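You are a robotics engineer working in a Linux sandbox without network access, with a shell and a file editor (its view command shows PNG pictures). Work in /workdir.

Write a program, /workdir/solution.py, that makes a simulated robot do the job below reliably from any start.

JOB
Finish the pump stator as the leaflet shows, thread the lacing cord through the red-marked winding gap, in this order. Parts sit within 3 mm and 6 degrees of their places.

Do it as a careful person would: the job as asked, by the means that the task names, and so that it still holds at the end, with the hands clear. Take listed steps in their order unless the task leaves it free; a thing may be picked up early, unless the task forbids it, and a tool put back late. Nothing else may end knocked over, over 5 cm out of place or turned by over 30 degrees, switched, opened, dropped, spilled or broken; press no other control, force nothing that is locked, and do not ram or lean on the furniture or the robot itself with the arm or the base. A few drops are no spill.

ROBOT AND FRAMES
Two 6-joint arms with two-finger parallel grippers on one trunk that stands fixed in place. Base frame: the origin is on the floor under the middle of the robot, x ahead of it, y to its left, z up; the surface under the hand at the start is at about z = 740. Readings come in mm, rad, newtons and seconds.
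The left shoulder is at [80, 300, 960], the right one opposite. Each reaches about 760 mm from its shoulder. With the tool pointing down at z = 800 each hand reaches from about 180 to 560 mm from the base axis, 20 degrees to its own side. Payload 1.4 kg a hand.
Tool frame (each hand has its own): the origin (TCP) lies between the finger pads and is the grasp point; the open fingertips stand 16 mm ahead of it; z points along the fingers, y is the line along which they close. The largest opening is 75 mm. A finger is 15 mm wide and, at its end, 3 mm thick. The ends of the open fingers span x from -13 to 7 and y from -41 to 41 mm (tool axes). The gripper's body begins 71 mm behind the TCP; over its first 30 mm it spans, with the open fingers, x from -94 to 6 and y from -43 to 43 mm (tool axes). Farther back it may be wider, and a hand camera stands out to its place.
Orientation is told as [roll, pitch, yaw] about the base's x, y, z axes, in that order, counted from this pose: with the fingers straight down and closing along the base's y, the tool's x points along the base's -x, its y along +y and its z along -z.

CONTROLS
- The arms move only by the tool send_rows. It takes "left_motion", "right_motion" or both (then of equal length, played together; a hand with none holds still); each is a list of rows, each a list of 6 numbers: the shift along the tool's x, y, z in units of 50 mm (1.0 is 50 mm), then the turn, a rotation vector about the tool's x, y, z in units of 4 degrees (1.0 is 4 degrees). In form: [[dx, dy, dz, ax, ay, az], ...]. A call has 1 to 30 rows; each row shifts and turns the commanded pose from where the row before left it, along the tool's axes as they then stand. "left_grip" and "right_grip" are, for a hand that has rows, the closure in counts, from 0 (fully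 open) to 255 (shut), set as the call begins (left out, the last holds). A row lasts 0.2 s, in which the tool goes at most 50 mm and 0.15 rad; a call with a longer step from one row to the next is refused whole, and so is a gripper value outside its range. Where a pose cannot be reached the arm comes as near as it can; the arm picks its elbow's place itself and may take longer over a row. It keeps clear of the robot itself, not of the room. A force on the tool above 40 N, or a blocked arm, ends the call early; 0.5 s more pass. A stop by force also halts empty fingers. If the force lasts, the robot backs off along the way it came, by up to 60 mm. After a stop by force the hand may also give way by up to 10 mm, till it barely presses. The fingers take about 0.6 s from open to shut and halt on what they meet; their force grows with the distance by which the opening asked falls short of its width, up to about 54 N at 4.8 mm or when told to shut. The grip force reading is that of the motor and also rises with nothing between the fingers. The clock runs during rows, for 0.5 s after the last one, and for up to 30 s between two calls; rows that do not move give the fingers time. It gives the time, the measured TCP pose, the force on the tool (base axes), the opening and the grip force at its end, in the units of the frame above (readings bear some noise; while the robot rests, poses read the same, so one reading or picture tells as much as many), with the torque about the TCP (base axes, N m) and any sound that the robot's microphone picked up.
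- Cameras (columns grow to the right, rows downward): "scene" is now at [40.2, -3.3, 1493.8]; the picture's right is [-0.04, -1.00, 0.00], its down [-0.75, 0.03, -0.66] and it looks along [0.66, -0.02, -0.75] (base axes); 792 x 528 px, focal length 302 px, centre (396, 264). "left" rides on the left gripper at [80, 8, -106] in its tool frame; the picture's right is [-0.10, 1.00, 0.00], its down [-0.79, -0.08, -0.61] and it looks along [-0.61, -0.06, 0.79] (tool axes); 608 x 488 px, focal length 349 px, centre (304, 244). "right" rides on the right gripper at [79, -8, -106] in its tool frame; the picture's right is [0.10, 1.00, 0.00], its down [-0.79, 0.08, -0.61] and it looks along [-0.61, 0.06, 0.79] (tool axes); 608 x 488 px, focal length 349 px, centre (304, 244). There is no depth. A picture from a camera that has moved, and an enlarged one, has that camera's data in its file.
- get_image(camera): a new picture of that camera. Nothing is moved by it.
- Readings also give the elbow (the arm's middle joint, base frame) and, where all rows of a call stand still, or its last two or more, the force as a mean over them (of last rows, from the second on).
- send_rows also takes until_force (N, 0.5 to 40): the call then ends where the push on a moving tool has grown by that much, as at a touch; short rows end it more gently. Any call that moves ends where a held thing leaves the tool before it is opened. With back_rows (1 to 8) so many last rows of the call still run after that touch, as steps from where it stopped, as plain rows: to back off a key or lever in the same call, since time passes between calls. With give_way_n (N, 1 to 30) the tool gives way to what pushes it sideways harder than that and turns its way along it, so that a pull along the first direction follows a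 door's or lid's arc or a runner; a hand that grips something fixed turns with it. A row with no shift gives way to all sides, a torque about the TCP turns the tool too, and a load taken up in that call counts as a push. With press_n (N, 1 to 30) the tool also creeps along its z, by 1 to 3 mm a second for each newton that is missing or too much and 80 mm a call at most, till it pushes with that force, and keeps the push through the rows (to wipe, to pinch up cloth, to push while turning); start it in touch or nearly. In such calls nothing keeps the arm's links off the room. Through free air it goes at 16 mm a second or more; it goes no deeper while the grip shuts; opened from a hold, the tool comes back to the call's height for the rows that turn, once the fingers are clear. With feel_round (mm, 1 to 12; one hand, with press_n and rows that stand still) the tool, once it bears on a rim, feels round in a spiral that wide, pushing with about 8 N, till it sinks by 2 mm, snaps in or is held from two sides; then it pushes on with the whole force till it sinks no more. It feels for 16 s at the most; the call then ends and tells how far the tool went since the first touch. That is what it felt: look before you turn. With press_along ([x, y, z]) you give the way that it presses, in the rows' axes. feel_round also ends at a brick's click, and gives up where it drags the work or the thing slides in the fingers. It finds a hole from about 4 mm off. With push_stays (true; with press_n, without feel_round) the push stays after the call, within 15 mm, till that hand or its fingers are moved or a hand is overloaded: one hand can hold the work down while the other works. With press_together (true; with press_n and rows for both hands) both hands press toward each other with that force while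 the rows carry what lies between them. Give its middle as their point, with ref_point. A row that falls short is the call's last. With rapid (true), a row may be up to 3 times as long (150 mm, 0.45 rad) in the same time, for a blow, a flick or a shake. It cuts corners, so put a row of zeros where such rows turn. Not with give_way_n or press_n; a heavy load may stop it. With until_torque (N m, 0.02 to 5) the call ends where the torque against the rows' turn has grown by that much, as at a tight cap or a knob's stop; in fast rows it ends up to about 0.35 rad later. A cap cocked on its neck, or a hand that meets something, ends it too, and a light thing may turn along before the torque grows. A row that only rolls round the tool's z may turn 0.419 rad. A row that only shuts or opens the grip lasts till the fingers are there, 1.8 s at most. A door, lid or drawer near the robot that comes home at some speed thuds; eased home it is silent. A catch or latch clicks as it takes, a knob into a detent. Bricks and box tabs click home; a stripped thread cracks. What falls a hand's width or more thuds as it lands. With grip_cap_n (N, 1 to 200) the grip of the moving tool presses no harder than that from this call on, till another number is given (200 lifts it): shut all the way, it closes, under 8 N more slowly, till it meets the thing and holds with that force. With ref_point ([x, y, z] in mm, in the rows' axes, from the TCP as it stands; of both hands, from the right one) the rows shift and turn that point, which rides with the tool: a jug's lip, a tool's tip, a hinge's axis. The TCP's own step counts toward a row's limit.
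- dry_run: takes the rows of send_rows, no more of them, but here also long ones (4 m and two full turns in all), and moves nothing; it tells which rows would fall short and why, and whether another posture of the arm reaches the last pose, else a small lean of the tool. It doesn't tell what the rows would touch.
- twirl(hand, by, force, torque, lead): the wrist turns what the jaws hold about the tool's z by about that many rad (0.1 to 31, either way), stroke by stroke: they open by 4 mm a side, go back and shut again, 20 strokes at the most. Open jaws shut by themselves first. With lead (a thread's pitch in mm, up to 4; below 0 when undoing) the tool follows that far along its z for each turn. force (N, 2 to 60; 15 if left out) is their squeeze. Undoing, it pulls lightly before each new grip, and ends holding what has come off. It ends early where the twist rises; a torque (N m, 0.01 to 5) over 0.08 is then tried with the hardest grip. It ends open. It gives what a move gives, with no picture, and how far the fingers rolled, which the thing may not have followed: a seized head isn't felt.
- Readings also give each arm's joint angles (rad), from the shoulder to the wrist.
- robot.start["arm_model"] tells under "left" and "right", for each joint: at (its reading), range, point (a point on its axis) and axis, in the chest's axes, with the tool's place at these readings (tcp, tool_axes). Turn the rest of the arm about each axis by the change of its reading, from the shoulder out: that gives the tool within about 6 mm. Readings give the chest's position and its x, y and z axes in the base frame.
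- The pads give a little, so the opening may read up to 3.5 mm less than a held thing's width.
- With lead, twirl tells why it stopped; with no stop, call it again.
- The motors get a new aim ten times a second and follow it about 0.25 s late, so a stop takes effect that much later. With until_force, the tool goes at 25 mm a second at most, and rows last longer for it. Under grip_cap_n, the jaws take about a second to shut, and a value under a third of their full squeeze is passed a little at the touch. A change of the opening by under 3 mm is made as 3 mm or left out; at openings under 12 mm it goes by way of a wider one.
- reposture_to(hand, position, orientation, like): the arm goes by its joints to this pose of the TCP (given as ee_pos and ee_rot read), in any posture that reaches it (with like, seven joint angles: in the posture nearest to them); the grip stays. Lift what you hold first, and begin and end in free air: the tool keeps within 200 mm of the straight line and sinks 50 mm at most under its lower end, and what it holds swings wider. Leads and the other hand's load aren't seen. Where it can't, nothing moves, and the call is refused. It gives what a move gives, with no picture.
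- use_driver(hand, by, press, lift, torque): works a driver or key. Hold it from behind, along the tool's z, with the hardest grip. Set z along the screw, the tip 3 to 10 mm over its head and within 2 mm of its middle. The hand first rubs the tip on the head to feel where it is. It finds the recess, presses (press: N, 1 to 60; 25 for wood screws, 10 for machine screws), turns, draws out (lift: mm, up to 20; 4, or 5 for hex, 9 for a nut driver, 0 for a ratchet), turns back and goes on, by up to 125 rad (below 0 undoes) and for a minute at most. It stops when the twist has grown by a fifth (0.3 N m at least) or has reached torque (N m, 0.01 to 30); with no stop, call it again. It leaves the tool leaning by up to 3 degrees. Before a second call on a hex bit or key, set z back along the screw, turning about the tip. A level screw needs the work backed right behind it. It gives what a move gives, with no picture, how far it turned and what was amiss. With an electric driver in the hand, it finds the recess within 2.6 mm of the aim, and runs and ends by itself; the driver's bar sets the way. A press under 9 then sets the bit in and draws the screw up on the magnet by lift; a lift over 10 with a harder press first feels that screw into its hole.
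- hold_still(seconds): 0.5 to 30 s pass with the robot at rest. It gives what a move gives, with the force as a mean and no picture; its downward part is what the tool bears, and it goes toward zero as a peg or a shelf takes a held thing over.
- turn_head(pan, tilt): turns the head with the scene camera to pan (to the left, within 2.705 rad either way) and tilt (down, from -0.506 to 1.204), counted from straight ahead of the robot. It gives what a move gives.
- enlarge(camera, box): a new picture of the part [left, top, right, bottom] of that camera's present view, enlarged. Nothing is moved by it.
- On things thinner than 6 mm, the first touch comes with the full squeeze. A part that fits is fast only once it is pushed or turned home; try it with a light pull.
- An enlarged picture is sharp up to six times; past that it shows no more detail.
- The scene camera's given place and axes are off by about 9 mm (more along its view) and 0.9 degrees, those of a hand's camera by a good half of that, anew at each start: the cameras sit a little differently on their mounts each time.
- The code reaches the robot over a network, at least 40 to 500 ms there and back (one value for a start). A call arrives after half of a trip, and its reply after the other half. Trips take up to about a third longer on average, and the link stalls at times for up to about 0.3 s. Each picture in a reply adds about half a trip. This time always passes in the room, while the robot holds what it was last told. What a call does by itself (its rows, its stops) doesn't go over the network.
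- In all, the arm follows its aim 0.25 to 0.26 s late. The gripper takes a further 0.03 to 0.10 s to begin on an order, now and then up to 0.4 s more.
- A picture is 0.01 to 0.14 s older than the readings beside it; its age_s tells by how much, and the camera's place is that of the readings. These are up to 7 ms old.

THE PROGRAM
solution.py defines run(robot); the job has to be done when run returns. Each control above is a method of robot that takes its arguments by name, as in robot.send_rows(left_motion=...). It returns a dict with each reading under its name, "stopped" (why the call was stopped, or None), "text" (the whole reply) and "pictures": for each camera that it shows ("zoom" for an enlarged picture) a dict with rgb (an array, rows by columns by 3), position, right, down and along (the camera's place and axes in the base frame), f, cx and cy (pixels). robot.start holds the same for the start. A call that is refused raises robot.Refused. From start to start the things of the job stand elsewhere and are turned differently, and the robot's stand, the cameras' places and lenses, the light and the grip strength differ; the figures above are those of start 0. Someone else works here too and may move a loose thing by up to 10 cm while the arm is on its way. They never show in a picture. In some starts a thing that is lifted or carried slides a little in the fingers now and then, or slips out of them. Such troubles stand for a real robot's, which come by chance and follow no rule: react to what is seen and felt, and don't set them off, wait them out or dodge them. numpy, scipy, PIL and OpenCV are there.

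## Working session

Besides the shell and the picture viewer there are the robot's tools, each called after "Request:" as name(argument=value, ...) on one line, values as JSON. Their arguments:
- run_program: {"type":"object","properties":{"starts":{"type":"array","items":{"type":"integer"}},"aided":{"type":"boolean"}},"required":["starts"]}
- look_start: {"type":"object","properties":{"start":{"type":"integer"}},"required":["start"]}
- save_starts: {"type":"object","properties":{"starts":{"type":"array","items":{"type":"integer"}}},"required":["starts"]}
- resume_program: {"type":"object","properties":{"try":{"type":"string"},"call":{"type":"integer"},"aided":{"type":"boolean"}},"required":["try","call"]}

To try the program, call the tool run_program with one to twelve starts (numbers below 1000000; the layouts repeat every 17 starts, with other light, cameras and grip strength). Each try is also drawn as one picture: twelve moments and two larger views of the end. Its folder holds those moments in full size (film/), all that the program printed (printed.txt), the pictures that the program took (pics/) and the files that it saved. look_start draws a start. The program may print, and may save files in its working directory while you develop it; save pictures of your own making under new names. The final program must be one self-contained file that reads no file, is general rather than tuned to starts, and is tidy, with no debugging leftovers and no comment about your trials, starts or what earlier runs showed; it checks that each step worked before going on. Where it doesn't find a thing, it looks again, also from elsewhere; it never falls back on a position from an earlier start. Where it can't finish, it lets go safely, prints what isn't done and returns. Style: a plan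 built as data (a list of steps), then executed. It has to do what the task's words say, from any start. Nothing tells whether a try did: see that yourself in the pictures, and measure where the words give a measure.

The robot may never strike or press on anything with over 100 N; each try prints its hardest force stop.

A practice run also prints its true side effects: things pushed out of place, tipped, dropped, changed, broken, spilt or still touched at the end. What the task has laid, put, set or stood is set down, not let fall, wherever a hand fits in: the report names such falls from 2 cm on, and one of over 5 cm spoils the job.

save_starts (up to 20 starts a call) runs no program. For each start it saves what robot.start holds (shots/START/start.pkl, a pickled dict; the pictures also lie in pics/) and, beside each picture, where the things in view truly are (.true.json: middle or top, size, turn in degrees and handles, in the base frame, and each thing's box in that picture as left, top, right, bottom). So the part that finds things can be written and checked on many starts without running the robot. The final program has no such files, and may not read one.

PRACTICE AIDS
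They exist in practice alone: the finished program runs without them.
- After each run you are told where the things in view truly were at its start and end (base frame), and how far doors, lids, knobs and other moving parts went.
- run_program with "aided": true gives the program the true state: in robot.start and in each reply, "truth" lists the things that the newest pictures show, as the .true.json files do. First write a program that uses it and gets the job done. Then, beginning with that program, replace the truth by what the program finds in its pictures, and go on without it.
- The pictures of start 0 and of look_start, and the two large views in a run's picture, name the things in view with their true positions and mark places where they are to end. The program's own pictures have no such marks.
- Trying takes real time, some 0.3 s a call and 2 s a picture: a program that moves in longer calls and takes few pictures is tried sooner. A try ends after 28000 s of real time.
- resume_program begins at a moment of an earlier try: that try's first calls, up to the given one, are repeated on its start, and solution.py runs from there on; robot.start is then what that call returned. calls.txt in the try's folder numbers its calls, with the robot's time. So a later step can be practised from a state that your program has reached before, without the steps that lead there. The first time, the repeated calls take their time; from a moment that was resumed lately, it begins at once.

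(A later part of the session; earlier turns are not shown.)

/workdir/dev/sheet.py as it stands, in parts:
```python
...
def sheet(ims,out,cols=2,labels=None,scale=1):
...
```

```bash
cd /workdir; du -sh . ; ls runs | tail -30; ls runs/043_start173; cat runs/043_start173/printed.txt; tail -70 runs/043_start173/calls.txt | cut -c1-200; ls runs/043_start173/pics | tail -50
```

```text
1.9G	.
038_start169
039_start169
040_start169
040_start186
040_start203
040_start220
040_start237
040_start254
041_start169
041_start186
041_start203
041_start220
042_start169
042_start186
042_start237
042_start254
042_start271
042_start288
043_start173
043_start174
043_start175
043_start176
043_start177
043_start178
043_start179
043_start180
043_start181
043_start182
043_start183
043_start185
calls.txt
film
film.png
pics
printed.txt
solution.py
Stopped because the slot wedge is not where it should be. Not done: slot wedge at -56.25 degrees; phase separator at 22.5 degrees; phase separator at -22.5 degrees; phase separator at -67.5 degrees; red sleeve on its lead; yellow sleeve on its lead; blue sleeve on its lead; finding the bodkin; bodkin in the marked gap; drawing the bodkin out of the gap; drawing the cord through; laying the bodkin down; clearing the hands.
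680 1417.0 s send_rows
681 1418.6 s send_rows
682 1418.9 s enlarge
683 1423.3 s send_rows
684 1423.6 s enlarge
685 1429.1 s send_rows
686 1433.5 s send_rows
687 1433.8 s enlarge
688 1438.7 s send_rows
689 1439.0 s enlarge
690 1443.7 s send_rows
691 1444.0 s enlarge
692 1444.9 s enlarge
693 1446.1 s enlarge
694 1447.1 s enlarge
695 1448.1 s enlarge
696 1448.8 s enlarge
697 1452.8 s send_rows
698 1453.1 s enlarge
699 1456.7 s send_rows
700 1457.0 s enlarge
701 1460.5 s send_rows
702 1460.8 s enlarge
703 1464.5 s send_rows
704 1464.8 s enlarge
705 1468.1 s send_rows
706 1468.4 s enlarge
707 1471.8 s send_rows
708 1472.1 s enlarge
709 1477.1 s send_rows
710 1477.4 s enlarge
711 1482.0 s send_rows
712 1482.3 s enlarge
713 1483.1 s enlarge
714 1484.0 s enlarge
715 1484.8 s enlarge
716 1485.9 s enlarge
717 1486.9 s enlarge
718 1487.8 s enlarge
719 1488.8 s enlarge
720 1489.7 s enlarge
721 1492.7 s send_rows
722 1493.0 s enlarge
723 1496.8 s send_rows
724 1497.1 s enlarge
725 1500.8 s send_rows
726 1501.2 s enlarge
727 1505.0 s send_rows
728 1505.3 s enlarge
729 1508.7 s send_rows
730 1509.0 s enlarge
731 1512.4 s send_rows
732 1512.8 s enlarge
733 1516.5 s send_rows
734 1516.8 s enlarge
735 1520.0 s send_rows
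736 1520.3 s enlarge
737 1523.5 s send_rows
738 1523.8 s enlarge
739 1532.0 s send_rows
740 1533.2 s send_rows
741 1533.5 s enlarge
742 1537.8 s send_rows
743 1538.1 s enlarge
744 1544.1 s send_rows
745 1544.4 s enlarge
746 1551.5 s send_rows
747 1551.9 s enlarge
748 1557.8 s send_rows
749 1561.4 s send_rows
765_zoom.json
765_zoom.png
767_zoom.json
767_zoom.png
769_zoom.json
769_zoom.png
771_zoom.json
771_zoom.png
772_zoom.json
772_zoom.png
773_zoom.json
773_zoom.png
774_zoom.json
774_zoom.png
775_zoom.json
775_zoom.png
776_zoom.json
776_zoom.png
777_zoom.json
777_zoom.png
778_zoom.json
778_zoom.png
779_zoom.json
779_zoom.png
781_zoom.json
781_zoom.png
783_zoom.json
783_zoom.png
785_zoom.json
785_zoom.png
787_zoom.json
787_zoom.png
789_zoom.json
789_zoom.png
791_zoom.json
791_zoom.png
793_zoom.json
793_zoom.png
795_zoom.json
795_zoom.png
797_zoom.json
797_zoom.png
801_zoom.json
801_zoom.png
803_zoom.json
803_zoom.png
805_zoom.json
805_zoom.png
807_zoom.json
807_zoom.png
```

View /workdir/runs/043_start173/film.png

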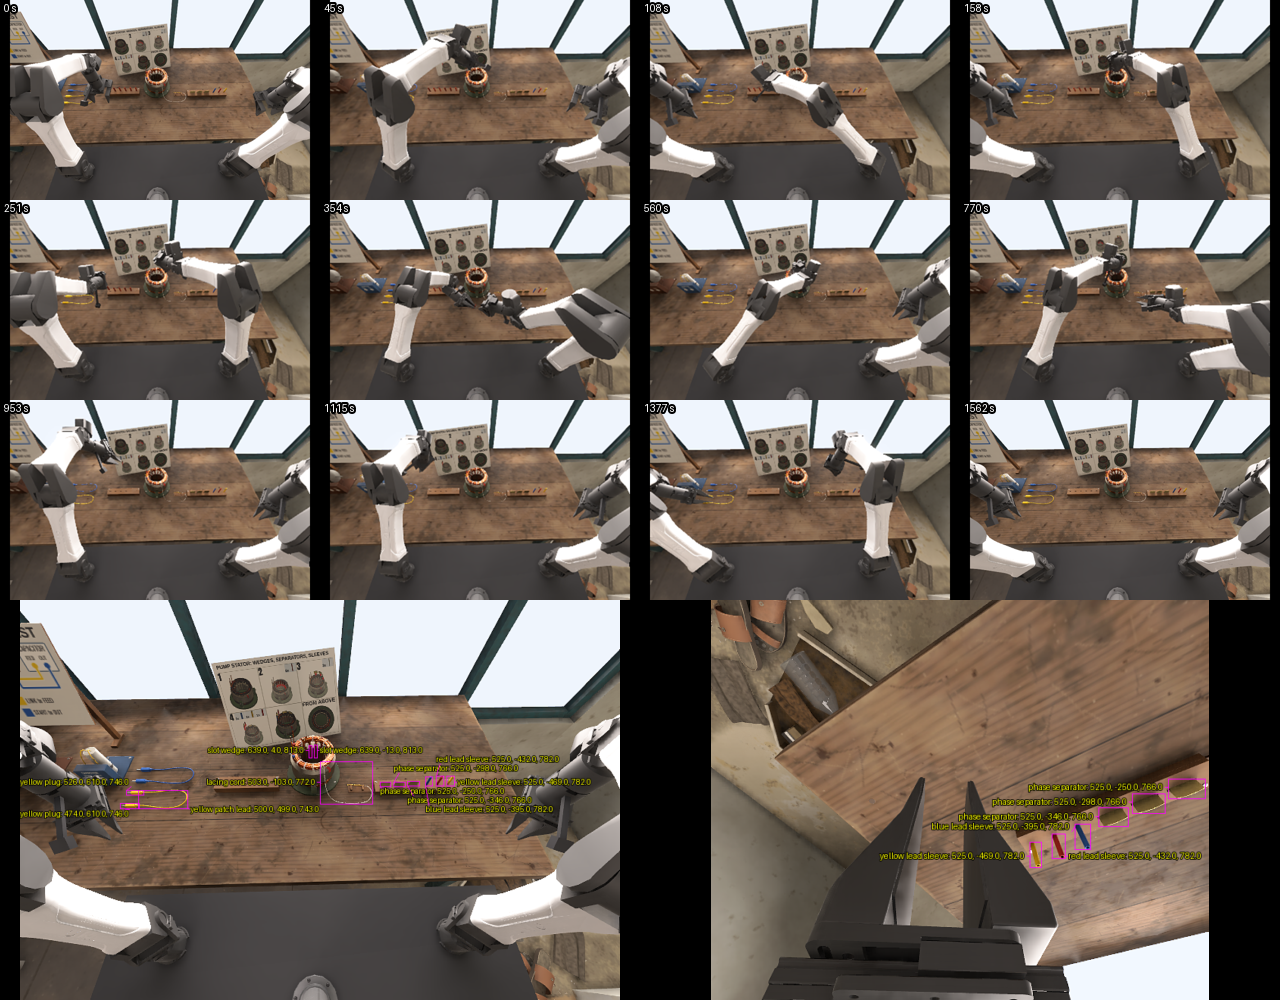

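```bash
cd /workdir; awk '$2>760 && $2<960' runs/043_start173/calls.txt | tr '\n' ';' | sed 's/ s / /g; s/send_rows/S/g; s/enlarge/E/g'; echo; ls runs/043_start173/pics/*.png | sed 's/.*\///; s/.png//' | awk -F_ '$1>400 && $1<560' | tr '\n' ' '; cat dev/sheet.py; cat runs/043_start173/pics/500_zoom.json 2>/dev/null | head -c 600
```

```text
358 762.2 S;359 763.6 S;360 765.0 S;361 766.4 S;362 767.9 S;363 768.2 E;364 770.3 S;365 771.7 S;366 773.1 S;367 774.5 S;368 774.8 E;369 778.0 S;370 780.8 S;371 781.1 E;372 789.1 S;373 790.1 S;374 794.8 S;375 795.1 E;376 801.1 S;377 801.5 E;378 807.0 S;379 807.2 E;380 808.4 E;381 809.5 E;382 810.7 E;383 811.8 E;384 813.0 E;385 819.8 S;386 820.1 E;387 822.9 S;388 823.2 E;389 826.7 S;390 827.1 E;391 830.1 S;392 830.5 E;393 834.1 S;394 834.4 E;395 839.2 S;396 839.5 E;397 842.6 S;398 842.9 E;399 847.9 S;400 851.7 S;401 852.0 E;402 853.0 E;403 853.7 E;404 854.5 E;405 855.5 E;406 856.4 E;407 861.9 S;408 862.2 E;409 863.0 E;410 863.8 E;411 864.9 E;412 869.3 S;413 869.6 E;414 872.7 S;415 873.0 E;416 877.2 S;417 877.5 E;418 881.5 S;419 881.8 E;420 884.6 S;421 885.0 E;422 888.4 S;423 888.7 E;424 892.1 S;425 892.4 E;426 895.0 S;427 895.3 E;428 898.4 S;429 898.8 E;430 904.7 S;431 905.0 E;432 907.6 S;433 907.9 E;434 914.4 S;435 914.8 E;436 919.4 S;437 919.7 E;438 925.2 S;439 930.2 S;440 930.5 E;441 935.2 S;442 935.5 E;443 940.0 S;444 940.3 E;445 941.2 E;446 942.4 E;447 943.4 E;448 944.5 E;449 945.2 E;450 949.1 S;451 949.5 E;452 953.0 S;453 953.2 E;454 956.8 S;455 957.0 E;
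403_zoom 409_zoom 415_zoom 418_zoom 422_zoom 424_zoom 426_zoom 427_zoom 428_zoom 429_zoom 430_zoom 432_zoom 434_zoom 436_zoom 438_zoom 440_zoom 442_zoom 444_zoom 446_zoom 449_zoom 450_zoom 451_zoom 452_zoom 454_zoom 455_zoom 457_zoom 458_zoom 459_zoom 460_zoom 462_zoom 464_zoom 466_zoom 468_zoom 470_zoom 472_zoom 474_zoom 476_zoom 478_zoom 481_zoom 483_zoom 485_zoom 487_zoom 490_zoom 492_zoom 494_zoom 495_zoom 496_zoom 497_zoom 498_zoom 499_zoom 501_zoom 504_zoom 506_zoom 508_zoom 510_zoom 512_zoom 514_zoom 515_zoom 516_zoom 517_zoom 518_zoom 519_zoom 520_zoom 521_zoom 523_zoom 524_zoom 526_zoom 528_zoom 530_zoom 533_zoom 535_zoom 537_zoom 539_zoom 541_zoom 543_zoom 545_zoom 547_zoom 549_zoom 551_zoom 554_zoom 557_zoom 559_zoom import sys,pickle,cv2,numpy as np
def sheet(ims,out,cols=2,labels=None,scale=1):
    H=max(i.shape[0] for i in ims); W=max(i.shape[1] for i in ims)
    rows=(len(ims)+cols-1)//cols; m=np.zeros((rows*H,cols*W,3),np.uint8)
    for k,i in enumerate(ims):
        i=np.ascontiguousarray(i).copy()
        if labels: cv2.putText(i,str(labels[k]),(4,18),0,0.6,(255,255,0),2)
        m[k//cols*H:k//cols*H+i.shape[0],k%cols*W:k%cols*W+i.shape[1]]=i
    if scale!=1: m=cv2.resize(m,None,fx=scale,fy=scale,interpolation=cv2.INTER_AREA)
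    cv2.imwrite(out,m[:,:,::-1])
if __name__=='__main__':
    P=pickle.load(open(sys.argv[1]+'/pics.pkl','rb'))
    if len(sys.argv)==2:
        for i,p in enumerate(P): print(i,p['cam'],p['tag'],p['rgb'].shape,p['f'])
    else:
        idx=[int(a) for a in sys.argv[2].split(',')]
        sheet([P[i]['rgb'] if P[i]['cam']=='scene' else P[i]['rgb'][::-1,::-1] for i in idx],'/tmp/s.png',int(sys.argv[3]) if len(sys.argv)>3 else 2,idx,float(sys.argv[4]) if len(sys.argv)>4 else 1)
```

```bash
cd /workdir/dev; cat work.py
```

```text
from hands import *

# ---------------------------------------------------------------- putting parts in


class Fitter(Hands):
    def post(self, arm, tools, points, part, stay=True):
        """Send the other hand's camera to where it sees these points from the side while the arm's tool takes these poses."""
        watcher = arm.partner
        own = unit(points.mean(0) - (tools[0] @ arm.mount)[:3, 3])
        near = watcher.joints + self.chance.normal(0, 0.5 * (not stay), 6)

        def cost(sights, postures):
            return np.abs(postures - near).max(1) + 10 * np.maximum(np.abs(sights @ own) - 0.5, 0)

        others = [arm.joints_for(tool) for tool in tools] + [arm.joints]
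        try:
            self.travel(watcher, self.vantage(watcher, points, part, cost, (15, 60), (220, 320), others, stay), insist=False)
        except Unreachable:
            self.park(watcher)
        else:
            if not watcher.trimmed:
                self.sight_stator(self.photo(watcher, Z * 25, 200), 12)

    def watch(self, arm, point, span, part):
        """A picture of a part from an arm's camera that the stator has set right, or None."""
        local = apply(inv(arm.camera), point)
        if not (arm.trimmed and local[2] < 510 and (np.abs(local[:2]) < local[2] * arm.lens[1] / arm.lens[0] / 2).all()):
            return None
        view = self.photo(arm, point, span)
        self.sight_stator(view)
        return self.screen(view, part)

    def measure(self, arm, seat, span=125):
        """Set the held part's pose right by pictures of it with the stator."""
        part = arm.held
        part.T = arm.tool @ arm.in_hand
        point = (part.centre + seat.over(seat.T, seat.STROKE)[:3, 3]) / 2
        own = self.photo(arm, point, span)
        placed = self.sight_stator(own, 4 if arm.trimmed else 16)
        part.T = arm.tool @ arm.in_hand
        lever, snug = leverage(HERE, part.T[:3, 3]), self.slack(arm, self.SNUG)
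        placed = self.DRIFT * (2 if arm.trimmed else 12) if placed is None else 4 * lever @ placed @ lever.T + self.DRIFT / 4
        view = seat.watched and self.watch(arm.partner, point, span, part)
        held = self.fit_held(arm, own, not view or locate(part, [view], part.T, placed + 4 * snug).share < 0.7).covariance
        if view:
            self.compare(arm, view, placed, 4 * (snug if held is None else held), seat.offset(part.T)[0] > seat.STROKE + 8)

    def compare(self, arm, view, placed, held, in_the_open):
        """Correct the hand's place and the part's place in it, with these covariances, by the other hand's picture."""
        part = arm.held
        fit, slack = locate(part, [view], part.T, placed + held, 3), self.slack(arm, self.SLID)
        if fit.share < 0.75 and in_the_open:
            other = locate(part, [view], part.T, placed + slack, 12)
            log("  wide", fit.share, fit.merit, "->", other.share, other.merit, twist_to(part.T, other.T))
            if other.share > 0.8 and other.merit > fit.merit + 0.2:
                fit, held = other, slack
        miss = twist_to(part.T, fit.T)
        log("watched", fit.share, fit.count, miss, view=view, items=[(part, fit.T)])
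        if fit.share > 0.6 and fit.count >= 20:
            arm.trim(nudged(part.T, placed @ np.linalg.solve(placed + held, miss)) @ inv(part.T))
            arm.in_hand, part.T = inv(arm.tool) @ fit.T, fit.T
            if held is slack and (np.array(apart(arm.expected, arm.in_hand)) > (3, 5)).any():
                log("SLID by watcher")
                arm.keep(part, Hold(inv(arm.in_hand), arm.hold.width))

    def enter(self, arm, seat, chain):
        """Line the held part up with the seat's mouth and lead it in; True if the pictures show it inside."""
        def lead(lift):
            self.lead(arm, arm.in_hand, seat.over(chain.way, lift), -seat.out, 3, seat.FORCE)

        self.measure(arm, seat)
        lead(seat.STROKE + 4)
        for _ in range(6):
            self.measure(arm, seat)
            lift, miss = seat.offset(arm.held.T)
            log("AT", lift - seat.STROKE, miss)
            if np.linalg.norm(miss) < seat.PLAY:
                break
            arm.glide(shift(-0.8 * miss) @ seat.over(arm.aim, max(seat.STROKE + 5 - lift, 0)))
        checkpoint(self, "mouth")
        depth, arm.expected = min(seat.ENTRY, seat.STROKE - chain.lift), arm.in_hand
        lead(seat.STROKE - depth)
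        self.measure(arm, seat)
        lift, miss = seat.offset(arm.held.T)
        log("ENTRY", lift < seat.STROKE - depth / 2 and np.linalg.norm(miss) < seat.ASTRAY, lift - seat.STROKE, miss)
        if lift > seat.STROKE - depth / 2 or np.linalg.norm(miss) > seat.ASTRAY:
            return False
        self.lead(arm, arm.in_hand, seat.over(chain.way, chain.lift), -seat.out, 7, seat.FORCE + 2.5, 0.2)
        checkpoint(self, "release")
        self.measure(arm, seat)
        seat.released = max(seat.offset(arm.held.T)[0], 0)
        log("RELEASE", seat.released < min(seat.STROKE - 0.7 * depth, chain.lift + 14), seat.offset(arm.held.T))
        return seat.released < min(seat.STROKE - 0.7 * depth, chain.lift + 14)

    def insert(self, chain, seat):
        """Put the held part into its seat and let go; False if it has slid so that it needs another hold."""
        arm, hold = chain.links[0]
        part = arm.held
        tools = [seat.over(chain.way, lift) @ hold.T for lift in (seat.STROKE, chain.lift, seat.STROKE + self.APPROACH)]
        self.travel(arm, arm.joints_for(tools[-1]))
        points = np.vstack([apply(seat.over(chain.way, seat.STROKE + 4), part.spine(0, part.LENGTH * 0.6)),
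                            apply(seat.T, part.spine(*part.SHOWN))])
        checkpoint(self, "approach")
        for attempt in range(6):
            seat.watched = attempt >= seat.ALONE
            if seat.watched:
                self.post(arm, tools, points, part, attempt % 2 == 0)
            self.measure(arm, seat, 200)
            if arm.hold is not hold:
                return False
            self.lead(arm, arm.in_hand, seat.over(chain.way, seat.STROKE + self.HOVER), -seat.out, 14, 8)
            seat.part, seat.arm, part.seated = part, arm, True
            if self.enter(arm, seat, chain):
                arm.let_go(5)
                arm.glide(seat.over(arm.aim, seat.RETREAT), 6)
                return True
            part.seated, seat.released = False, np.inf
            arm.glide(seat.over(arm.aim, seat.STROKE + 25 - min(seat.offset(part.T)[0], seat.STROKE - seat.ENTRY)), 5)
            arm.keep(part, arm.hold)
        raise Trouble(f"the {part.NAME} would not go in")

    def look_across(self, arm, seat):
        """Take a camera to where it sees a seat across the bore."""
        way = apply(turn(Z, self.chance.uniform(-25, 25)), unit(seat.T[:3, 3] * (1, 1, 0)))
        points = apply(seat.T, seat.part.spine(*seat.part.SHOWN))
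        with contextlib.suppress(Unreachable):
            self.travel(arm, self.vantage(arm, points, seat.part, lambda sights, _: -sights @ way, (25, 50), (170, 260),
                                          [arm.partner.joints]), insist=False)
            self.sight_stator(self.photo(arm, Z * 25, 200), 12)

    def examine(self, seat, lookers):
        """Find how the part has come to rest in its seat; where it doesn't show, these arms look from elsewhere in turn."""
        part = seat.part
        point = apply(seat.T, Z * np.mean(part.SHOWN))
        for looker in (None, *lookers):
            if looker:
                self.look_across(looker, seat)
            views = [self.watch(arm, point, 130, part) for arm in self.arms if looker or seat.watched or arm is seat.arm]
            T = seat.find([view for view in views if view])
            for view in filter(None, views):
                log("examine", view.arm.name, view=view, items=[(part, seat.T if T is None else T)])
            log_truth(part.NAME)
            if T is not None:
                part.T, part.seated, part.lost = T, True, False
                return
        part.seated = False
        raise Lost(part)

    def touching(self, arm, tool, way, part, T):
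        """Where the shut fingers, coming along this way toward a tool pose, first touch a part that stands at T."""
        balls, tool = arm.gripper.balls(0), shift(-way * 20) @ tool
        for _ in range(12):
            gap = min((part.distance(apply(inv(T) @ tool, balls[:, :3])) - balls[:, 3]).min(),
                      arm.gripper.distance(apply(inv(tool) @ T, part.spots), 0).min())
            if gap < 0.2:
                break
            tool = shift(way * gap) @ tool
        return tool

    def fingering(self, part, way, points, goal):
        """An arm and the two ends of a stroke of its shut fingers that pushes the part to the goal, near one of the points."""
        tools = []
        for heading, tilt, roll in itertools.product(range(0, 360, 15), range(0, 80, 8), range(-90, 91, 30)):
            axes = tool_axes(heading, tilt) @ turn(Z, roll)
            corners = apply(axes, Gripper.SHUT_TIP)
            leading = corners @ (way - Z / 2)
            tools += [shift(point - corners[leading > leading.max() - 2].mean(0)) @ axes for point in points]
        tools, options = np.array(tools), []
        for arm in self.arms:
            spares = np.min([arm.spare(shift(by) @ tools) for by in (Z * 35 - way * 5, way * 10)], 0)
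            for k in self.chance.permutation(np.flatnonzero(spares > 6))[:200]:
                if self.room_at(arm, tools[k], 0, part) > 0.5:
                    first = shift(-way * 5) @ self.touching(arm, tools[k], way, part, part.T)
                    last = self.touching(arm, tools[k], way, part, goal)
                    gap = min(self.room_at(arm, T, 0, part) for T in (shift(Z * 35) @ first, first, last))
                    spare = min(spares[k], arm.spare(last))
                    if gap > 0.5 and spare > 4:
                        cost = scarce(gap, 5, 16) + scarce(spare, 45, 60) + apart(first, tools[k])[0] / 2 + 3 * first[2, 2]
                        options.append((cost, len(options), arm, first, last))
        if not options:
            raise Trouble(f"no finger reaches the {part.NAME}")
        log("fingering", len(options), min(options)[0], min(options)[2].name, min(options)[3][:3, 1:].T, twist_to(*min(options)[3:]))
        return min(options)[2:]

    def nudge(self, seat, way, points, goal):
        """Push a seated part along this way, near one of these points, with the shut fingertips till it would stand at the goal."""
        part = seat.part
        arm, first, last = self.fingering(part, way, points, goal)
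        above = shift(Z * 35) @ first
        self.travel(arm, arm.joints_for(above), 0)
        self.post(arm, [first, last, above], self.exposed(part), part)
        for height in (35, 12, 0):
            self.settle(arm, shift(Z * height) @ first, 2.5 if height else 1.5)
            self.sight_stator(self.photo(arm, part.centre, 160), 12)
        self.lead(arm, HERE, last, way, 3, 8)
        log("nudged", twist_to(last, arm.tool), view=self.photo(arm.partner, part.centre, 100))
        arm.glide(shift(-way * 6) @ arm.aim, 3)
        arm.glide(shift(Z * 40) @ arm.aim, 6)

    def plan_for(self, seat):
        """The chain for the part in the hand, or for the handiest one; a hemmed-in part is first brought into the open."""
        holder = self.holder
        parts = [part for part in self.parts if isinstance(part, seat.kind) and (not part.seated or holder and holder.held is part)]
        for moves in range(5):
            if all(part.lost for part in parts):
                self.find(parts[0])
            known = [part for part in parts if not part.lost]
            chain = self.chain(seat, known, holder)
            part = chain.part if chain else known[0]
            stubborn = isinstance(part, Bodkin) and (not chain or part.misses > 1)
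            awkward = (stubborn or chain and len(chain.links) > 1) and not (holder or part.racked or moves == 4)
            way = self.way_out(part) if awkward else None
            if way is None:
                break
            if stubborn:
                self.tow(part, way)
            else:
                self.carry_out(chain, way)
        if not chain:
            raise Trouble("no grip takes it there")
        return chain

    def place(self, seat):
        for _ in range(12):
            chain = self.plan_for(seat)
            if not chain.links[0][0].held:
                self.pick(chain)
            elif len(chain.links) > 1:
                self.hand_over(chain)
            elif self.insert(chain, seat):
                return
        raise Trouble("it keeps sliding in the fingers")

    def fit(self, seat):
        """Put a part into its seat and see that it sits right; one that was lost there is looked for there once more."""
        if seat.part and seat.part.lost and not self.holder:
            with contextlib.suppress(Lost):
                self.examine(seat, (seat.arm, seat.arm.partner))
        for _ in range(6):
            if self.holder or not (seat.part and seat.part.seated):
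                self.place(seat)
                checkpoint(self, "placed")
            self.examine(seat, (seat.arm.partner, seat.arm) * 2)
            push = seat.remedy(seat.part)
            if not push:
                return
            self.nudge(seat, *push)
        raise Trouble("it won't sit right")
```

```bash
cd /workdir/dev; cat grips.py; cat job.py
```

```text
from eyes import *

# ---------------------------------------------------------------- choosing grips


def scarce(margin, ample, weight):
    """The cost of a margin that is less than ample."""
    return weight * max(1 / margin - 1 / ample, 0)


class Hold:
    """A way to hold a part: the tool's pose in the part's frame, the width between the pads, how much wider they come, their force."""

    def __init__(self, T, width, cost=0.0, gape=13.0, force=200):
        self.T, self.width, self.cost, self.gape, self.force = T, width, cost, gape, force

    @property
    def opening(self):
        return self.width + self.gape


def pinch(height, heading, tilt, bite):
    """The tool's pose with its fingertips bite mm beyond a part's middle line at this height."""
    return shift(Z * height) @ tool_axes(heading, tilt) @ shift(Z * (bite - Gripper.TIP))


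def sheet_pinch(side, along, tilt, dip=7.0):
    """Pads on a separator's faces, coming from one side, their lowest corner dip mm under its top edge."""
    slope = np.tan(np.radians(tilt))
    behind, ahead = min(17 - along, dip * slope), min(17 + along, dip / slope, 12 * np.cos(np.radians(tilt)))
    middle = along + (behind - ahead) / 2
    chord = shift(-X * Separator.RADIUS) @ station(side * np.degrees(middle / Separator.RADIUS), Separator.RADIUS)
    corner = shift(0, side * (along - middle), Separator.LENGTH - dip)
    return chord @ corner @ tool_axes(-90 * side, tilt) @ shift(-Gripper.FRONT, 0, -Gripper.TIP)


def rim_pinch(roll, along, tilt, heading):
    """A light hold on the curved rims of a lying separator, along which its bend keeps it stiff."""
    lying = Separator.lying(roll)
    floor = apply(lying, Separator(HERE).spots)[:, 2].min()
    tool = turn(Z, heading) @ shift(along, 0, floor + 0.4) @ tool_axes(0, tilt) @ shift(-Gripper.FRONT, 0, -Gripper.TIP)
    return Hold(inv(lying) @ tool, Separator.LENGTH, 30, force=3)


def level_pinch(kind, roll, along, tilt, dip, heading=0):
    """A hold on the sides of a lying part, the pads' lowest corner ahead of its middle and under its top by these mm."""
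    height, width = np.roll(kind.HALF, roll // 90)
    tool = shift(along, 0, height - dip) @ tool_axes(heading, tilt) @ shift(-Gripper.FRONT, 0, -Gripper.TIP)
    return Hold(inv(kind.lying(roll)) @ tool, 2 * width, 10 / dip + 15 / (kind.LENGTH / 2 - abs(along)))


@functools.lru_cache(None)
def holds_for(kind):
    if kind is Wedge:
        holds = [Hold(pinch(59, 0, tilt, 5), 9, abs(tilt - 53) / 4) for tilt in (20, 35, 44, 47, 50, 53, 56, 59, 62, 65, 80)]
        holds += [Hold(pinch(31, 0, tilt, 5), 9, 2) for tilt in (70, 90, 110)]
        holds += [Hold(pinch(height, 0, 90, 1.2), 9, 8) for height in (31, 50)]
    elif kind is Separator:
        holds = [Hold(sheet_pinch(side, along, tilt), 1, abs(tilt - 45) / 8 + abs(along) / 10)
                 for side in (-1, 1) for along in (-12, -4, 4, 11) for tilt in (26, 34, 42, 50, 58, 64, 70, 74, 78)]
        holds += [rim_pinch(roll, along, tilt, heading) for heading in (-90, 90)
                  for roll, along, tilt in ((0, 0, 0), (0, -4, 22), (0, -4, 42), (180, 6, 0), (180, -15, 22), (180, -15, 42))]
    elif kind is Bodkin:
        holds = [level_pinch(kind, roll, along, tilt, dip) for roll, dips in ((0, (2.4, 3.5, 5)), (90, (3.2, 4.2)))
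                 for dip in dips for tilt in (20, 26, 32, 38, 44, 50, 56) for along in (-22, -26)]
        holds += [level_pinch(kind, roll, along, tilt, dip, heading) for roll, dip in ((0, 2.4), (90, 4))
                  for along in (0, 16) for tilt in (0, 30) for heading in (0, 180)]
        holds += [Hold(hold.T, hold.width, hold.cost + 20, 6) for hold in holds[-16:]]
    else:
        holds = [Hold(pinch(41, 0, tilt, 5), 7.6, abs(tilt - 50) / 6) for tilt in range(35, 72, 5)]
        holds += [Hold(pinch(height, 0, 90, 3.5), 7.6, 8) for height in (8, 37)]
    return [Hold(S @ hold.T, hold.width, hold.cost, hold.gape, hold.force) for S in kind.symmetries() for hold in holds]


class Seat:
    """Where a part belongs. Lifts are counted from its pose T along out, the way by which it comes in.

    It enters at STROKE, aimed within PLAY; ENTRY deeper it is within ASTRAY of the middle, unless it has gone past.
    It is let go between LEAST and DROP, and the hand goes back by RETREAT. FORCE tells that it bears on something.
    ways are the poses, with their costs, in which it may be brought; rests are those in which it may then be found.
    The other hand's camera helps once it has been tried ALONE times.
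    """

    ENTRY, ASTRAY, FORCE, RETREAT, LOOSE, ALONE = 8, 3.0, 3.5, 40, spread(0.8, 2), 0
    out, part, arm, watched, released = Z, None, None, False, np.inf

    def over(self, way, lift):
        return shift(self.out * lift) @ way

    def find(self, views):
        """The pose in which these pictures show its part at rest, no farther out than where it was let go, or None."""
        rests = [T for T in self.rests if self.offset(T)[0] < self.released + 4]
        likely = sorted(rests, key=lambda T: -refine(self.part, views, T, self.LOOSE, (8, 4)).merit)[:8]
        fit = max((refine(self.part, views, T, self.LOOSE, (8, 5, 3, 2)) for T in likely), key=lambda fit: fit.merit)
        log("SEATED", fit.share, fit.count, twist_to(HERE, inv(self.T) @ fit.T))
        return fit.T if fit.share > 0.45 and fit.count >= 20 else None

    def remedy(self, part):
        """The way, the points and the goal of the push that sets the part right, if it needs one."""
        if self.offset(part.T)[0] > 2.8:
            return -Z, apply(part.T, level_ring(np.multiply(part.HALF, 0.7), part.LENGTH)), self.T
        return None

    def offset(self, T):
        """The lift of this pose, and how far its middle line misses the mouth's middle."""
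        lift = (T[:3, 3] - self.T[:3, 3]) @ self.out
        miss = apply(T, Z * max(self.STROKE - lift, 0)) - self.T[:3, 3]
        return lift, miss - miss @ self.out * self.out


class Slot(Seat):
    kind, STROKE, LEAST, DROP, PLAY = Wedge, Wedge.LENGTH - Stator.WEDGE_REST, 27, 36, 1.0
    ASTRAY, ALONE = 4.5, 2

    def __init__(self, angle):
        self.name, self.T = f"slot wedge at {angle:g} degrees", station(angle, Stator.SLOT, -self.STROKE)
        self.ways = [(self.T, 0)]

    def find(self, views):
        """Seen across the bore, a wedge is an even dark red in front of the striped copper; find where that ends."""
        lifts = np.arange(-6, 45, 0.5)
        face = apply(self.T, [[(-Wedge.HALF[0], y, Wedge.LENGTH + lift) for y in np.linspace(-2.6, 2.6, 13)] for lift in lifts])
        tops = []
        for view in views:
            if unit(self.T[:3, 3] + Z * self.STROKE - view.T[:3, 3]) @ self.T[:3, 0] > 0.6 and view.shows(face[:16, 6]).all():
                colour = np.log(sample(view.plain, view.project(face)[0]) + 6)
                even = (colour.mean(2).std(1) < 0.2) & ((colour[..., 0] - colour[..., 1]).mean(1) > 0.7)
                tops.append(lifts[np.argmin(even)])
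        tops = [top for top in tops if top > -4]
        log("SEATED", tops)
        return self.over(self.T, max(min(tops) - 2, 0)) if tops else None


class Pocket(Seat):
    kind, STROKE, LEAST, DROP, PLAY = Separator, Stator.RING[3] - Stator.GROOVE_FLOOR, 0, 9, 1.0

    def __init__(self, angle):
        self.name, self.T = f"phase separator at {angle:g} degrees", station(angle, Stator.GROOVE, Stator.GROOVE_FLOOR)
        self.ways = [(self.T @ turn(Y, lean), lean / 2) for lean in range(0, 25, 4)]
        self.rests = [self.T @ shift(X * foot * Stator.GROOVE_PLAY) @ turn(Y, lean)
                      for foot, lean in ((0, 0), (-1, 0), (1, 0), (-1, 5), (-1, 10), (1, -5), (1, -10))]
        self.bias = -0.45

    def remedy(self, part):
        outward, along = self.T[:3, 0], self.T[:3, 1]
        lean, aside = outward @ part.T[:3, 2], along @ (part.centre - self.T[:3, 3])
        if abs(lean) > 0.07:
            way = -outward * np.sign(lean)
            goal = shift(way * 0.75 + outward * self.bias) @ self.T
            self.bias -= 0.6 * np.sign(lean)
            return way, apply(part.T, [part.on_sheet(angle, part.LENGTH - 6) for angle in (-6, 0, 6)]), goal
        if abs(aside) > 2.3:
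            rim = apply(part.T, [part.on_sheet(np.sign(along @ part.T[:3, 1] * aside) * part.SPAN, part.LENGTH - 8)])
            return unit(np.cross(rim[0], Z)) * np.sign(aside), rim, self.T
        return None


class Lead(Seat):
    STROKE, LEAST, DROP, PLAY = Stator.LEAD_TOP - Stator.COLLAR_TOP, 3, 18, 0.7

    def __init__(self, kind):
        self.name, self.kind = f"{kind.NAME} on its lead", kind
        self.T = station(Stator.LEADS[kind.COLOUR], Stator.LEAD, Stator.COLLAR_TOP)
        self.ways = [(self.T @ turn(Z, angle), 0) for angle in range(0, 360, 15)]
        self.rests = [self.over(self.T, lift) for lift in range(0, 30, 3)]


class Gap(Seat):
    """The bodkin's place in the marked gap, with its eye at the stack's rim."""

    kind, STROKE, LEAST, DROP, PLAY = Bodkin, Bodkin.LENGTH, 6, 21, 1.5
    ASTRAY, FORCE, RETREAT, LOOSE = 3.5, 7, 17, np.r_[2.5, 2.5, 0.4, np.radians([0.5, 0.5, 4])]

    def __init__(self):
        self.name, self.out = "bodkin in the marked gap", station(Stator.GAP)[:3, 0]
        self.T = station(Stator.GAP, Stator.OUTSIDE - Bodkin.LENGTH, 6.5) @ turn(Y, 90)
        self.ways = [(self.T @ turn(Z, roll), 0) for roll in range(0, 360, 90)]
        self.aside, neck, waist = np.cross(Z, self.out), shift(self.out * Stator.SLOT), shift(self.out * 47.5)
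        self.rests = [waist @ turn(Z, yaw) @ inv(waist) @ shift(-Z * drop) @ self.over(self.T, lift) @ turn(Z, roll)
                      for lift in range(-7, 27, 3) for roll, drop in ((0, 5), (90, 4), (180, 5))
                      for yaw in (0, -4.5, 4.5, -10, 10, -17, 17, -24, 24) if abs(yaw) < 12 or lift < 9]
        # Its point may also ride on one of the wedges beside the gap.
        self.rests += [shift(self.aside * side * 5.5 + Z * 11.5) @ neck @ turn(Z, -side * yaw) @ turn(self.aside, pitch)
                       @ inv(neck) @ shift(-Z * 6.5) @ self.over(self.T, lift)
                       for side in (-1, 1) for yaw in (-4, 3, 10) for pitch in (18, 21.5) for lift in range(-3, 10, 3)]

    def remedy(self, part):
        aside = apply(part.T, Z * 8) @ self.aside
        if part.T[2, 3] > Stator.WEDGE_TOP:
            aside = 11 * np.sign(part.centre @ self.aside)
        elif abs(aside) < 6 or self.offset(part.T)[0] > 10:
            return None
        return -np.sign(aside) * self.aside, apply(part.T, part.spine(6, 15)), shift(-aside * self.aside) @ part.T


# The (arm, hold) pairs in turn, the pose that the last one leads to, the lift at which it lets go,
# and the part to begin with at its pose.
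Chain = collections.namedtuple("Chain", "links way lift part start", defaults=(None, None, None))


class Planner(Eyes):
    """Finds a chain of holds, from hand to hand if need be, that takes a part into its seat."""

    BACK_OFF, HOVER, APPROACH = 35.0, 11.0, 40.0
    HANDOVER = 25.0

    def __init__(self, robot):
        super().__init__(robot)
        self.stances, self.meetings, self.finger_gaps = {}, {}, {}

    def room_at(self, arm, T, opening, part):
        return self.clearance(arm, arm.joints_for(T), opening, (part,), False)

    def delivery_cost(self, arm, hold, seat, way, part):
        """The cost of leading a part to this pose with this hold, and the lift at which to let it go."""
        mouth = seat.over(way, seat.STROKE)
        gap = self.room_at(arm, seat.over(way, seat.DROP) @ hold.T, hold.width + 3, part)
        for lift in (0, self.HOVER) if gap > 0.3 else ():
            gap = min(gap, self.room_at(arm, seat.over(mouth, lift) @ hold.T, hold.width, part))
        unseen = hidden(mouth[None, :3, 3] + seat.out * 2, (mouth @ hold.T @ arm.mount)[:3, 3], self.stator.solid).any()
        options = [(np.inf, None)]
        for lift in np.arange(seat.DROP, seat.LEAST - 0.1, -3.0):
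            T = seat.over(way, lift) @ hold.T
            gap = min(gap, self.room_at(arm, T, hold.width + 3, part)) if gap > 0.3 else gap
            if gap <= 0.3 or arm.spare(T) < 4:
                break
            options.append((8 * unseen + (lift - seat.LEAST) / 2 + scarce(gap, 3.8, 16), lift))
        return min(options, key=lambda option: option[0])

    def pick_poses(self, tool):
        return np.array([tool, tool @ shift(-Z * self.BACK_OFF), shift(Z * 45) @ tool])

    def pick_cost(self, arm, T, hold, part):
        gap = self.room_at(arm, T @ hold.T, hold.width, part)
        for tool in self.pick_poses(T @ hold.T)[:2] if gap > 0 else ():
            gap = min(gap, self.room_at(arm, tool, hold.opening, part))
        return scarce(gap + 0.5, 6, 6) if gap > 0 else np.inf

    def handover_cost(self, giver, given, taken):
        gap = self.finger_gap(giver, given, giver.partner, taken)
        return scarce(gap, 12, 50) if gap > 3 and self.meeting(giver, given, taken) is not None else np.inf

    def finger_gap(self, giver, given, taker, taken):
        """The least gap between two hands that hold the same part, or come to it or leave it."""
        key = giver.name, given, taken
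        if key not in self.finger_gaps:
            gaps = []
            for first, one, second, other in ((giver, given, taker, taken), (taker, taken, giver, given)):
                for back, opening in ((0, one.width), (0, one.opening), (self.BACK_OFF / 2, one.opening)):
                    if min(gaps, default=1) > 0:
                        balls = first.gripper.balls(opening)[::2]
                        points = apply(inv(other.T) @ one.T @ shift(-Z * back), balls[:, :3])
                        gaps.append((second.gripper.distance(points, other.width) - balls[:, 3]).min())
            self.finger_gaps[key] = min(gaps)
        return self.finger_gaps[key]

    def meeting(self, giver, given, taken):
        """A pose of the giver's tool, low over the bench's free middle, at which the other hand can take over."""
        key = giver.name, given, taken
        if key not in self.meetings:
            self.meetings[key] = self.find_meeting(giver, given, giver.partner, taken)
        return self.meetings[key]

    def find_meeting(self, giver, given, taker, taken):
        if giver.name not in self.stances:
            middle = (giver.linkage.root[:3, 3] + taker.linkage.root[:3, 3]) / 2
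            tools = np.tile(HERE, (40000, 1, 1))
            tools[:, :3, :3] = Rotation.from_quat(self.chance.normal(size=(len(tools), 4))).as_matrix()
            tools[:, :3, 3] = self.chance.uniform((-230, middle[1] - 70, 10), (-130, middle[1] + 70, 150), (len(tools), 3))
            self.stances[giver.name] = tools[np.minimum(giver.spare(tools), giver.spare(tools @ shift(-Z * self.BACK_OFF))) > 20]
        tools = self.stances[giver.name]
        others = tools @ inv(given.T) @ taken.T
        spares = np.min([giver.spare(tools), taker.spare(others), taker.spare(others @ shift(-Z * self.BACK_OFF))], 0)
        merits = np.minimum(spares, 45) - tools[:, 2, 3] / 8
        for k in [k for k in np.argsort(-merits)[:25] if spares[k] > 14]:
            own, other = giver.joints_for(tools[k]), taker.joints_for(others[k])
            if (min(self.clearance(arm, joints, 25, carrying=False) for arm, joints in ((giver, own), (taker, other))) > 25
                    and self.elbow_room(giver, own, other, (given.opening, taken.opening)) > 1):
                return tools[k]
        return None

    def chain(self, seat, parts, holder=None):
        """The cheapest chain into the seat, searched backward; costly checks wait till their turn comes."""
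        holds = {arm: holds_for(seat.kind) + [arm.hold] * (arm is holder) for arm in self.arms}
        queue, order, settled = [], itertools.count(), set()

        def offer(cost, chain, check=None):
            if cost < np.inf:
                heapq.heappush(queue, (cost, next(order), chain, check))

        ways = np.array([way for way, _ in seat.ways])
        for arm in self.arms:
            for hold in holds[arm]:
                spares = np.min([arm.spare(seat.over(ways, lift) @ hold.T) for lift in (seat.DROP, seat.STROKE + self.APPROACH)], 0)
                for (way, cost), spare in zip(seat.ways, spares):
                    if spare > 4 and abs((way @ hold.T)[2, 1]) < 0.5:
                        offer(hold.cost + cost + scarce(spare, 45, 60), Chain([(arm, hold)], way), "delivery")
        while queue:
            cost, _, chain, check = heapq.heappop(queue)
            arm, hold = chain.links[0]
            if check == "pick":
                offer(cost + self.pick_cost(arm, chain.start, hold, chain.part), chain)
            elif chain.part:
                log("chain", cost, [(arm.name, holds[arm].index(hold)) for arm, hold in chain.links], chain.lift)
                return chain
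            elif (arm, hold) in settled:
                continue
            elif check == "delivery":
                extra, lift = self.delivery_cost(arm, hold, seat, chain.way, holder and holder.held)
                offer(cost + extra, chain._replace(lift=lift))
            elif check == "handover":
                offer(cost + self.handover_cost(arm, hold, chain.links[1][1]), chain)
            else:
                settled.add((arm, hold))
                if arm is holder and hold is holder.hold:
                    offer(cost, chain._replace(part=holder.held))
                for part in [] if holder else parts:
                    for T in part.twins():
                        spare = arm.spare(self.pick_poses(T @ hold.T)).min()
                        if spare > 6:
                            offer(cost + scarce(spare, 45, 60), chain._replace(part=part, start=T), "pick")
                for before in holds[arm.partner] if len(chain.links) < 4 else ():
                    if before.T[:3, 2] @ hold.T[:3, 2] < 0.2:
                        offer(cost + self.HANDOVER + before.cost,
                              chain._replace(links=[(arm.partner, before)] + chain.links), "handover")
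        return None
from lace import *

# ---------------------------------------------------------------- the job


class Job(Lacer):
    KIT = {BlueSleeve: 1, YellowSleeve: 1, RedSleeve: 1, Separator: 3, Wedge: 6}
    TRIES = 6

    def find_cameras(self):
        """Raise the arms out of the head's view, and find each hand's camera on its mount."""
        for arm in self.arms:
            found = self.find_mount(arm)
            arm.follow(arm.swing(arm.told, self.parked(arm)))
            for roll in (0, 0.5, -0.5, 1, -1):
                if not found:
                    rolled = self.parked(arm) + (0, 0, 0, 0, 0, roll)
                    arm.follow(arm.swing(arm.told, rolled) + [rolled] * 2)
                    found = self.find_mount(arm)
            if not found:
                raise Trouble(f"the {arm.name} camera can't make out its fingers")

    def face_stator(self):
        if not self.find_stator():
            for pan, tilt in itertools.product((0, 0.35, -0.35), (0.85, 0.65)):
                self.robot.turn_head(pan=pan, tilt=tilt)
                if self.find_stator():
                    return
            raise Trouble("the stator is not to be seen")

    def find_parts(self):
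        self.survey(self.KIT)
        self.parts.append(Bodkin(shift(self.racks[Separator][-3][0] + Z * 14) @ turn(Z, 90) @ Bodkin.lying()))

    def find_bodkin(self):
        self.find(next(part for part in self.parts if isinstance(part, Bodkin)))

    def clear_hands(self):
        for arm in self.arms:
            self.park(arm)

    def recover(self, trouble):
        """Get the hands free after a step has gone wrong; a part that slipped out at its seat may have gone in."""
        if isinstance(trouble, Lost):
            trouble.part.lost = not trouble.part.seated
            for arm in self.arms:
                if arm.held is trouble.part:
                    arm.held = None
        for arm in self.arms:
            if not (arm.held and isinstance(arm.held, Bodkin) and arm.held.seated):
                self.withdraw(arm)

    def give_up(self, trouble):
        for action in (functools.partial(self.recover, trouble), lambda: self.holder and self.put_away(self.holder), self.clear_hands):
            with contextlib.suppress(Trouble, self.robot.Refused):
                action()

    def attempt(self, step):
        """Carry out a step, anew after each trouble; gives the last trouble if it could not be done."""
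        trouble = None
        for _ in range(self.TRIES):
            try:
                if trouble:
                    self.recover(trouble)
                return step.action(self, *step.arguments)
            except (Trouble, ArithmeticError, LookupError, ValueError, self.robot.Refused) as error:
                trouble = error
                log("TROUBLE", trouble, traceback.format_exc(), view=self.photo(None, np.array([-60, -60, -50.0]), 450) if hasattr(self, "head") else None)
                checkpoint(self, "trouble")
        return trouble


Step = collections.namedtuple("Step", "name action arguments", defaults=((),))


def plan(job):
    gap = Gap()
    seats = [*map(Slot, Stator.OPEN_SLOTS[::-1]), *map(Pocket, Stator.POCKETS), *map(Lead, (RedSleeve, YellowSleeve, BlueSleeve))]
    return [Step("finding the hands' cameras", Job.find_cameras),
            Step("finding the stator", Job.face_stator),
            *(Step(f"measuring the {arm.name} arm", Job.calibrate, (arm,)) for arm in job.arms),
            Step("finding the parts", Job.find_parts),
            *(Step(seat.name, Job.fit, (seat,)) for seat in seats),
            Step("finding the bodkin", Job.find_bodkin),
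            Step(gap.name, Job.fit, (gap,)),
            Step("drawing the bodkin out of the gap", Job.draw_out, (gap,)),
            Step("drawing the cord through", Job.draw_through, (gap,)),
            Step("laying the bodkin down", Job.lay_down, (gap,)),
            Step("clearing the hands", Job.clear_hands)]


def run(robot):
    job = Job(robot)
    steps = plan(job)
    for index, step in enumerate(steps):
        trouble = job.attempt(step)
        if trouble:
            job.give_up(trouble)
            print(f"Stopped because {trouble}. Not done: {'; '.join(step.name for step in steps[index:])}.")
            return
    print("The stator is finished and the cord is threaded.")
```

```bash
cd /workdir; cat > dev/psheet.py <<'E'
import sys,glob,cv2,numpy as np
from sheet import sheet
run=sys.argv[1]; a,b=int(sys.argv[2]),int(sys.argv[3]); cols=int(sys.argv[4]); sc=float(sys.argv[5])
fs=[f for f in sorted(glob.glob(f'/workdir/runs/{run}/pics/*.png'),key=lambda f:int(f.split('/')[-1].split('_')[0])) if a<=int(f.split('/')[-1].split('_')[0])<=b]
ims=[cv2.imread(f)[:,:,::-1] for f in fs]
ims=[cv2.resize(i,(int(i.shape[1]*488/i.shape[0]),488))[::-1,::-1] for i in ims]
sheet(ims,'/tmp/s.png',cols,[f.split('/')[-1][:-4] for f in fs],sc)
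print(len(fs))
E
cd dev; ./py psheet.py 043_start173 372 426 4 0.6
```

```text
17
```

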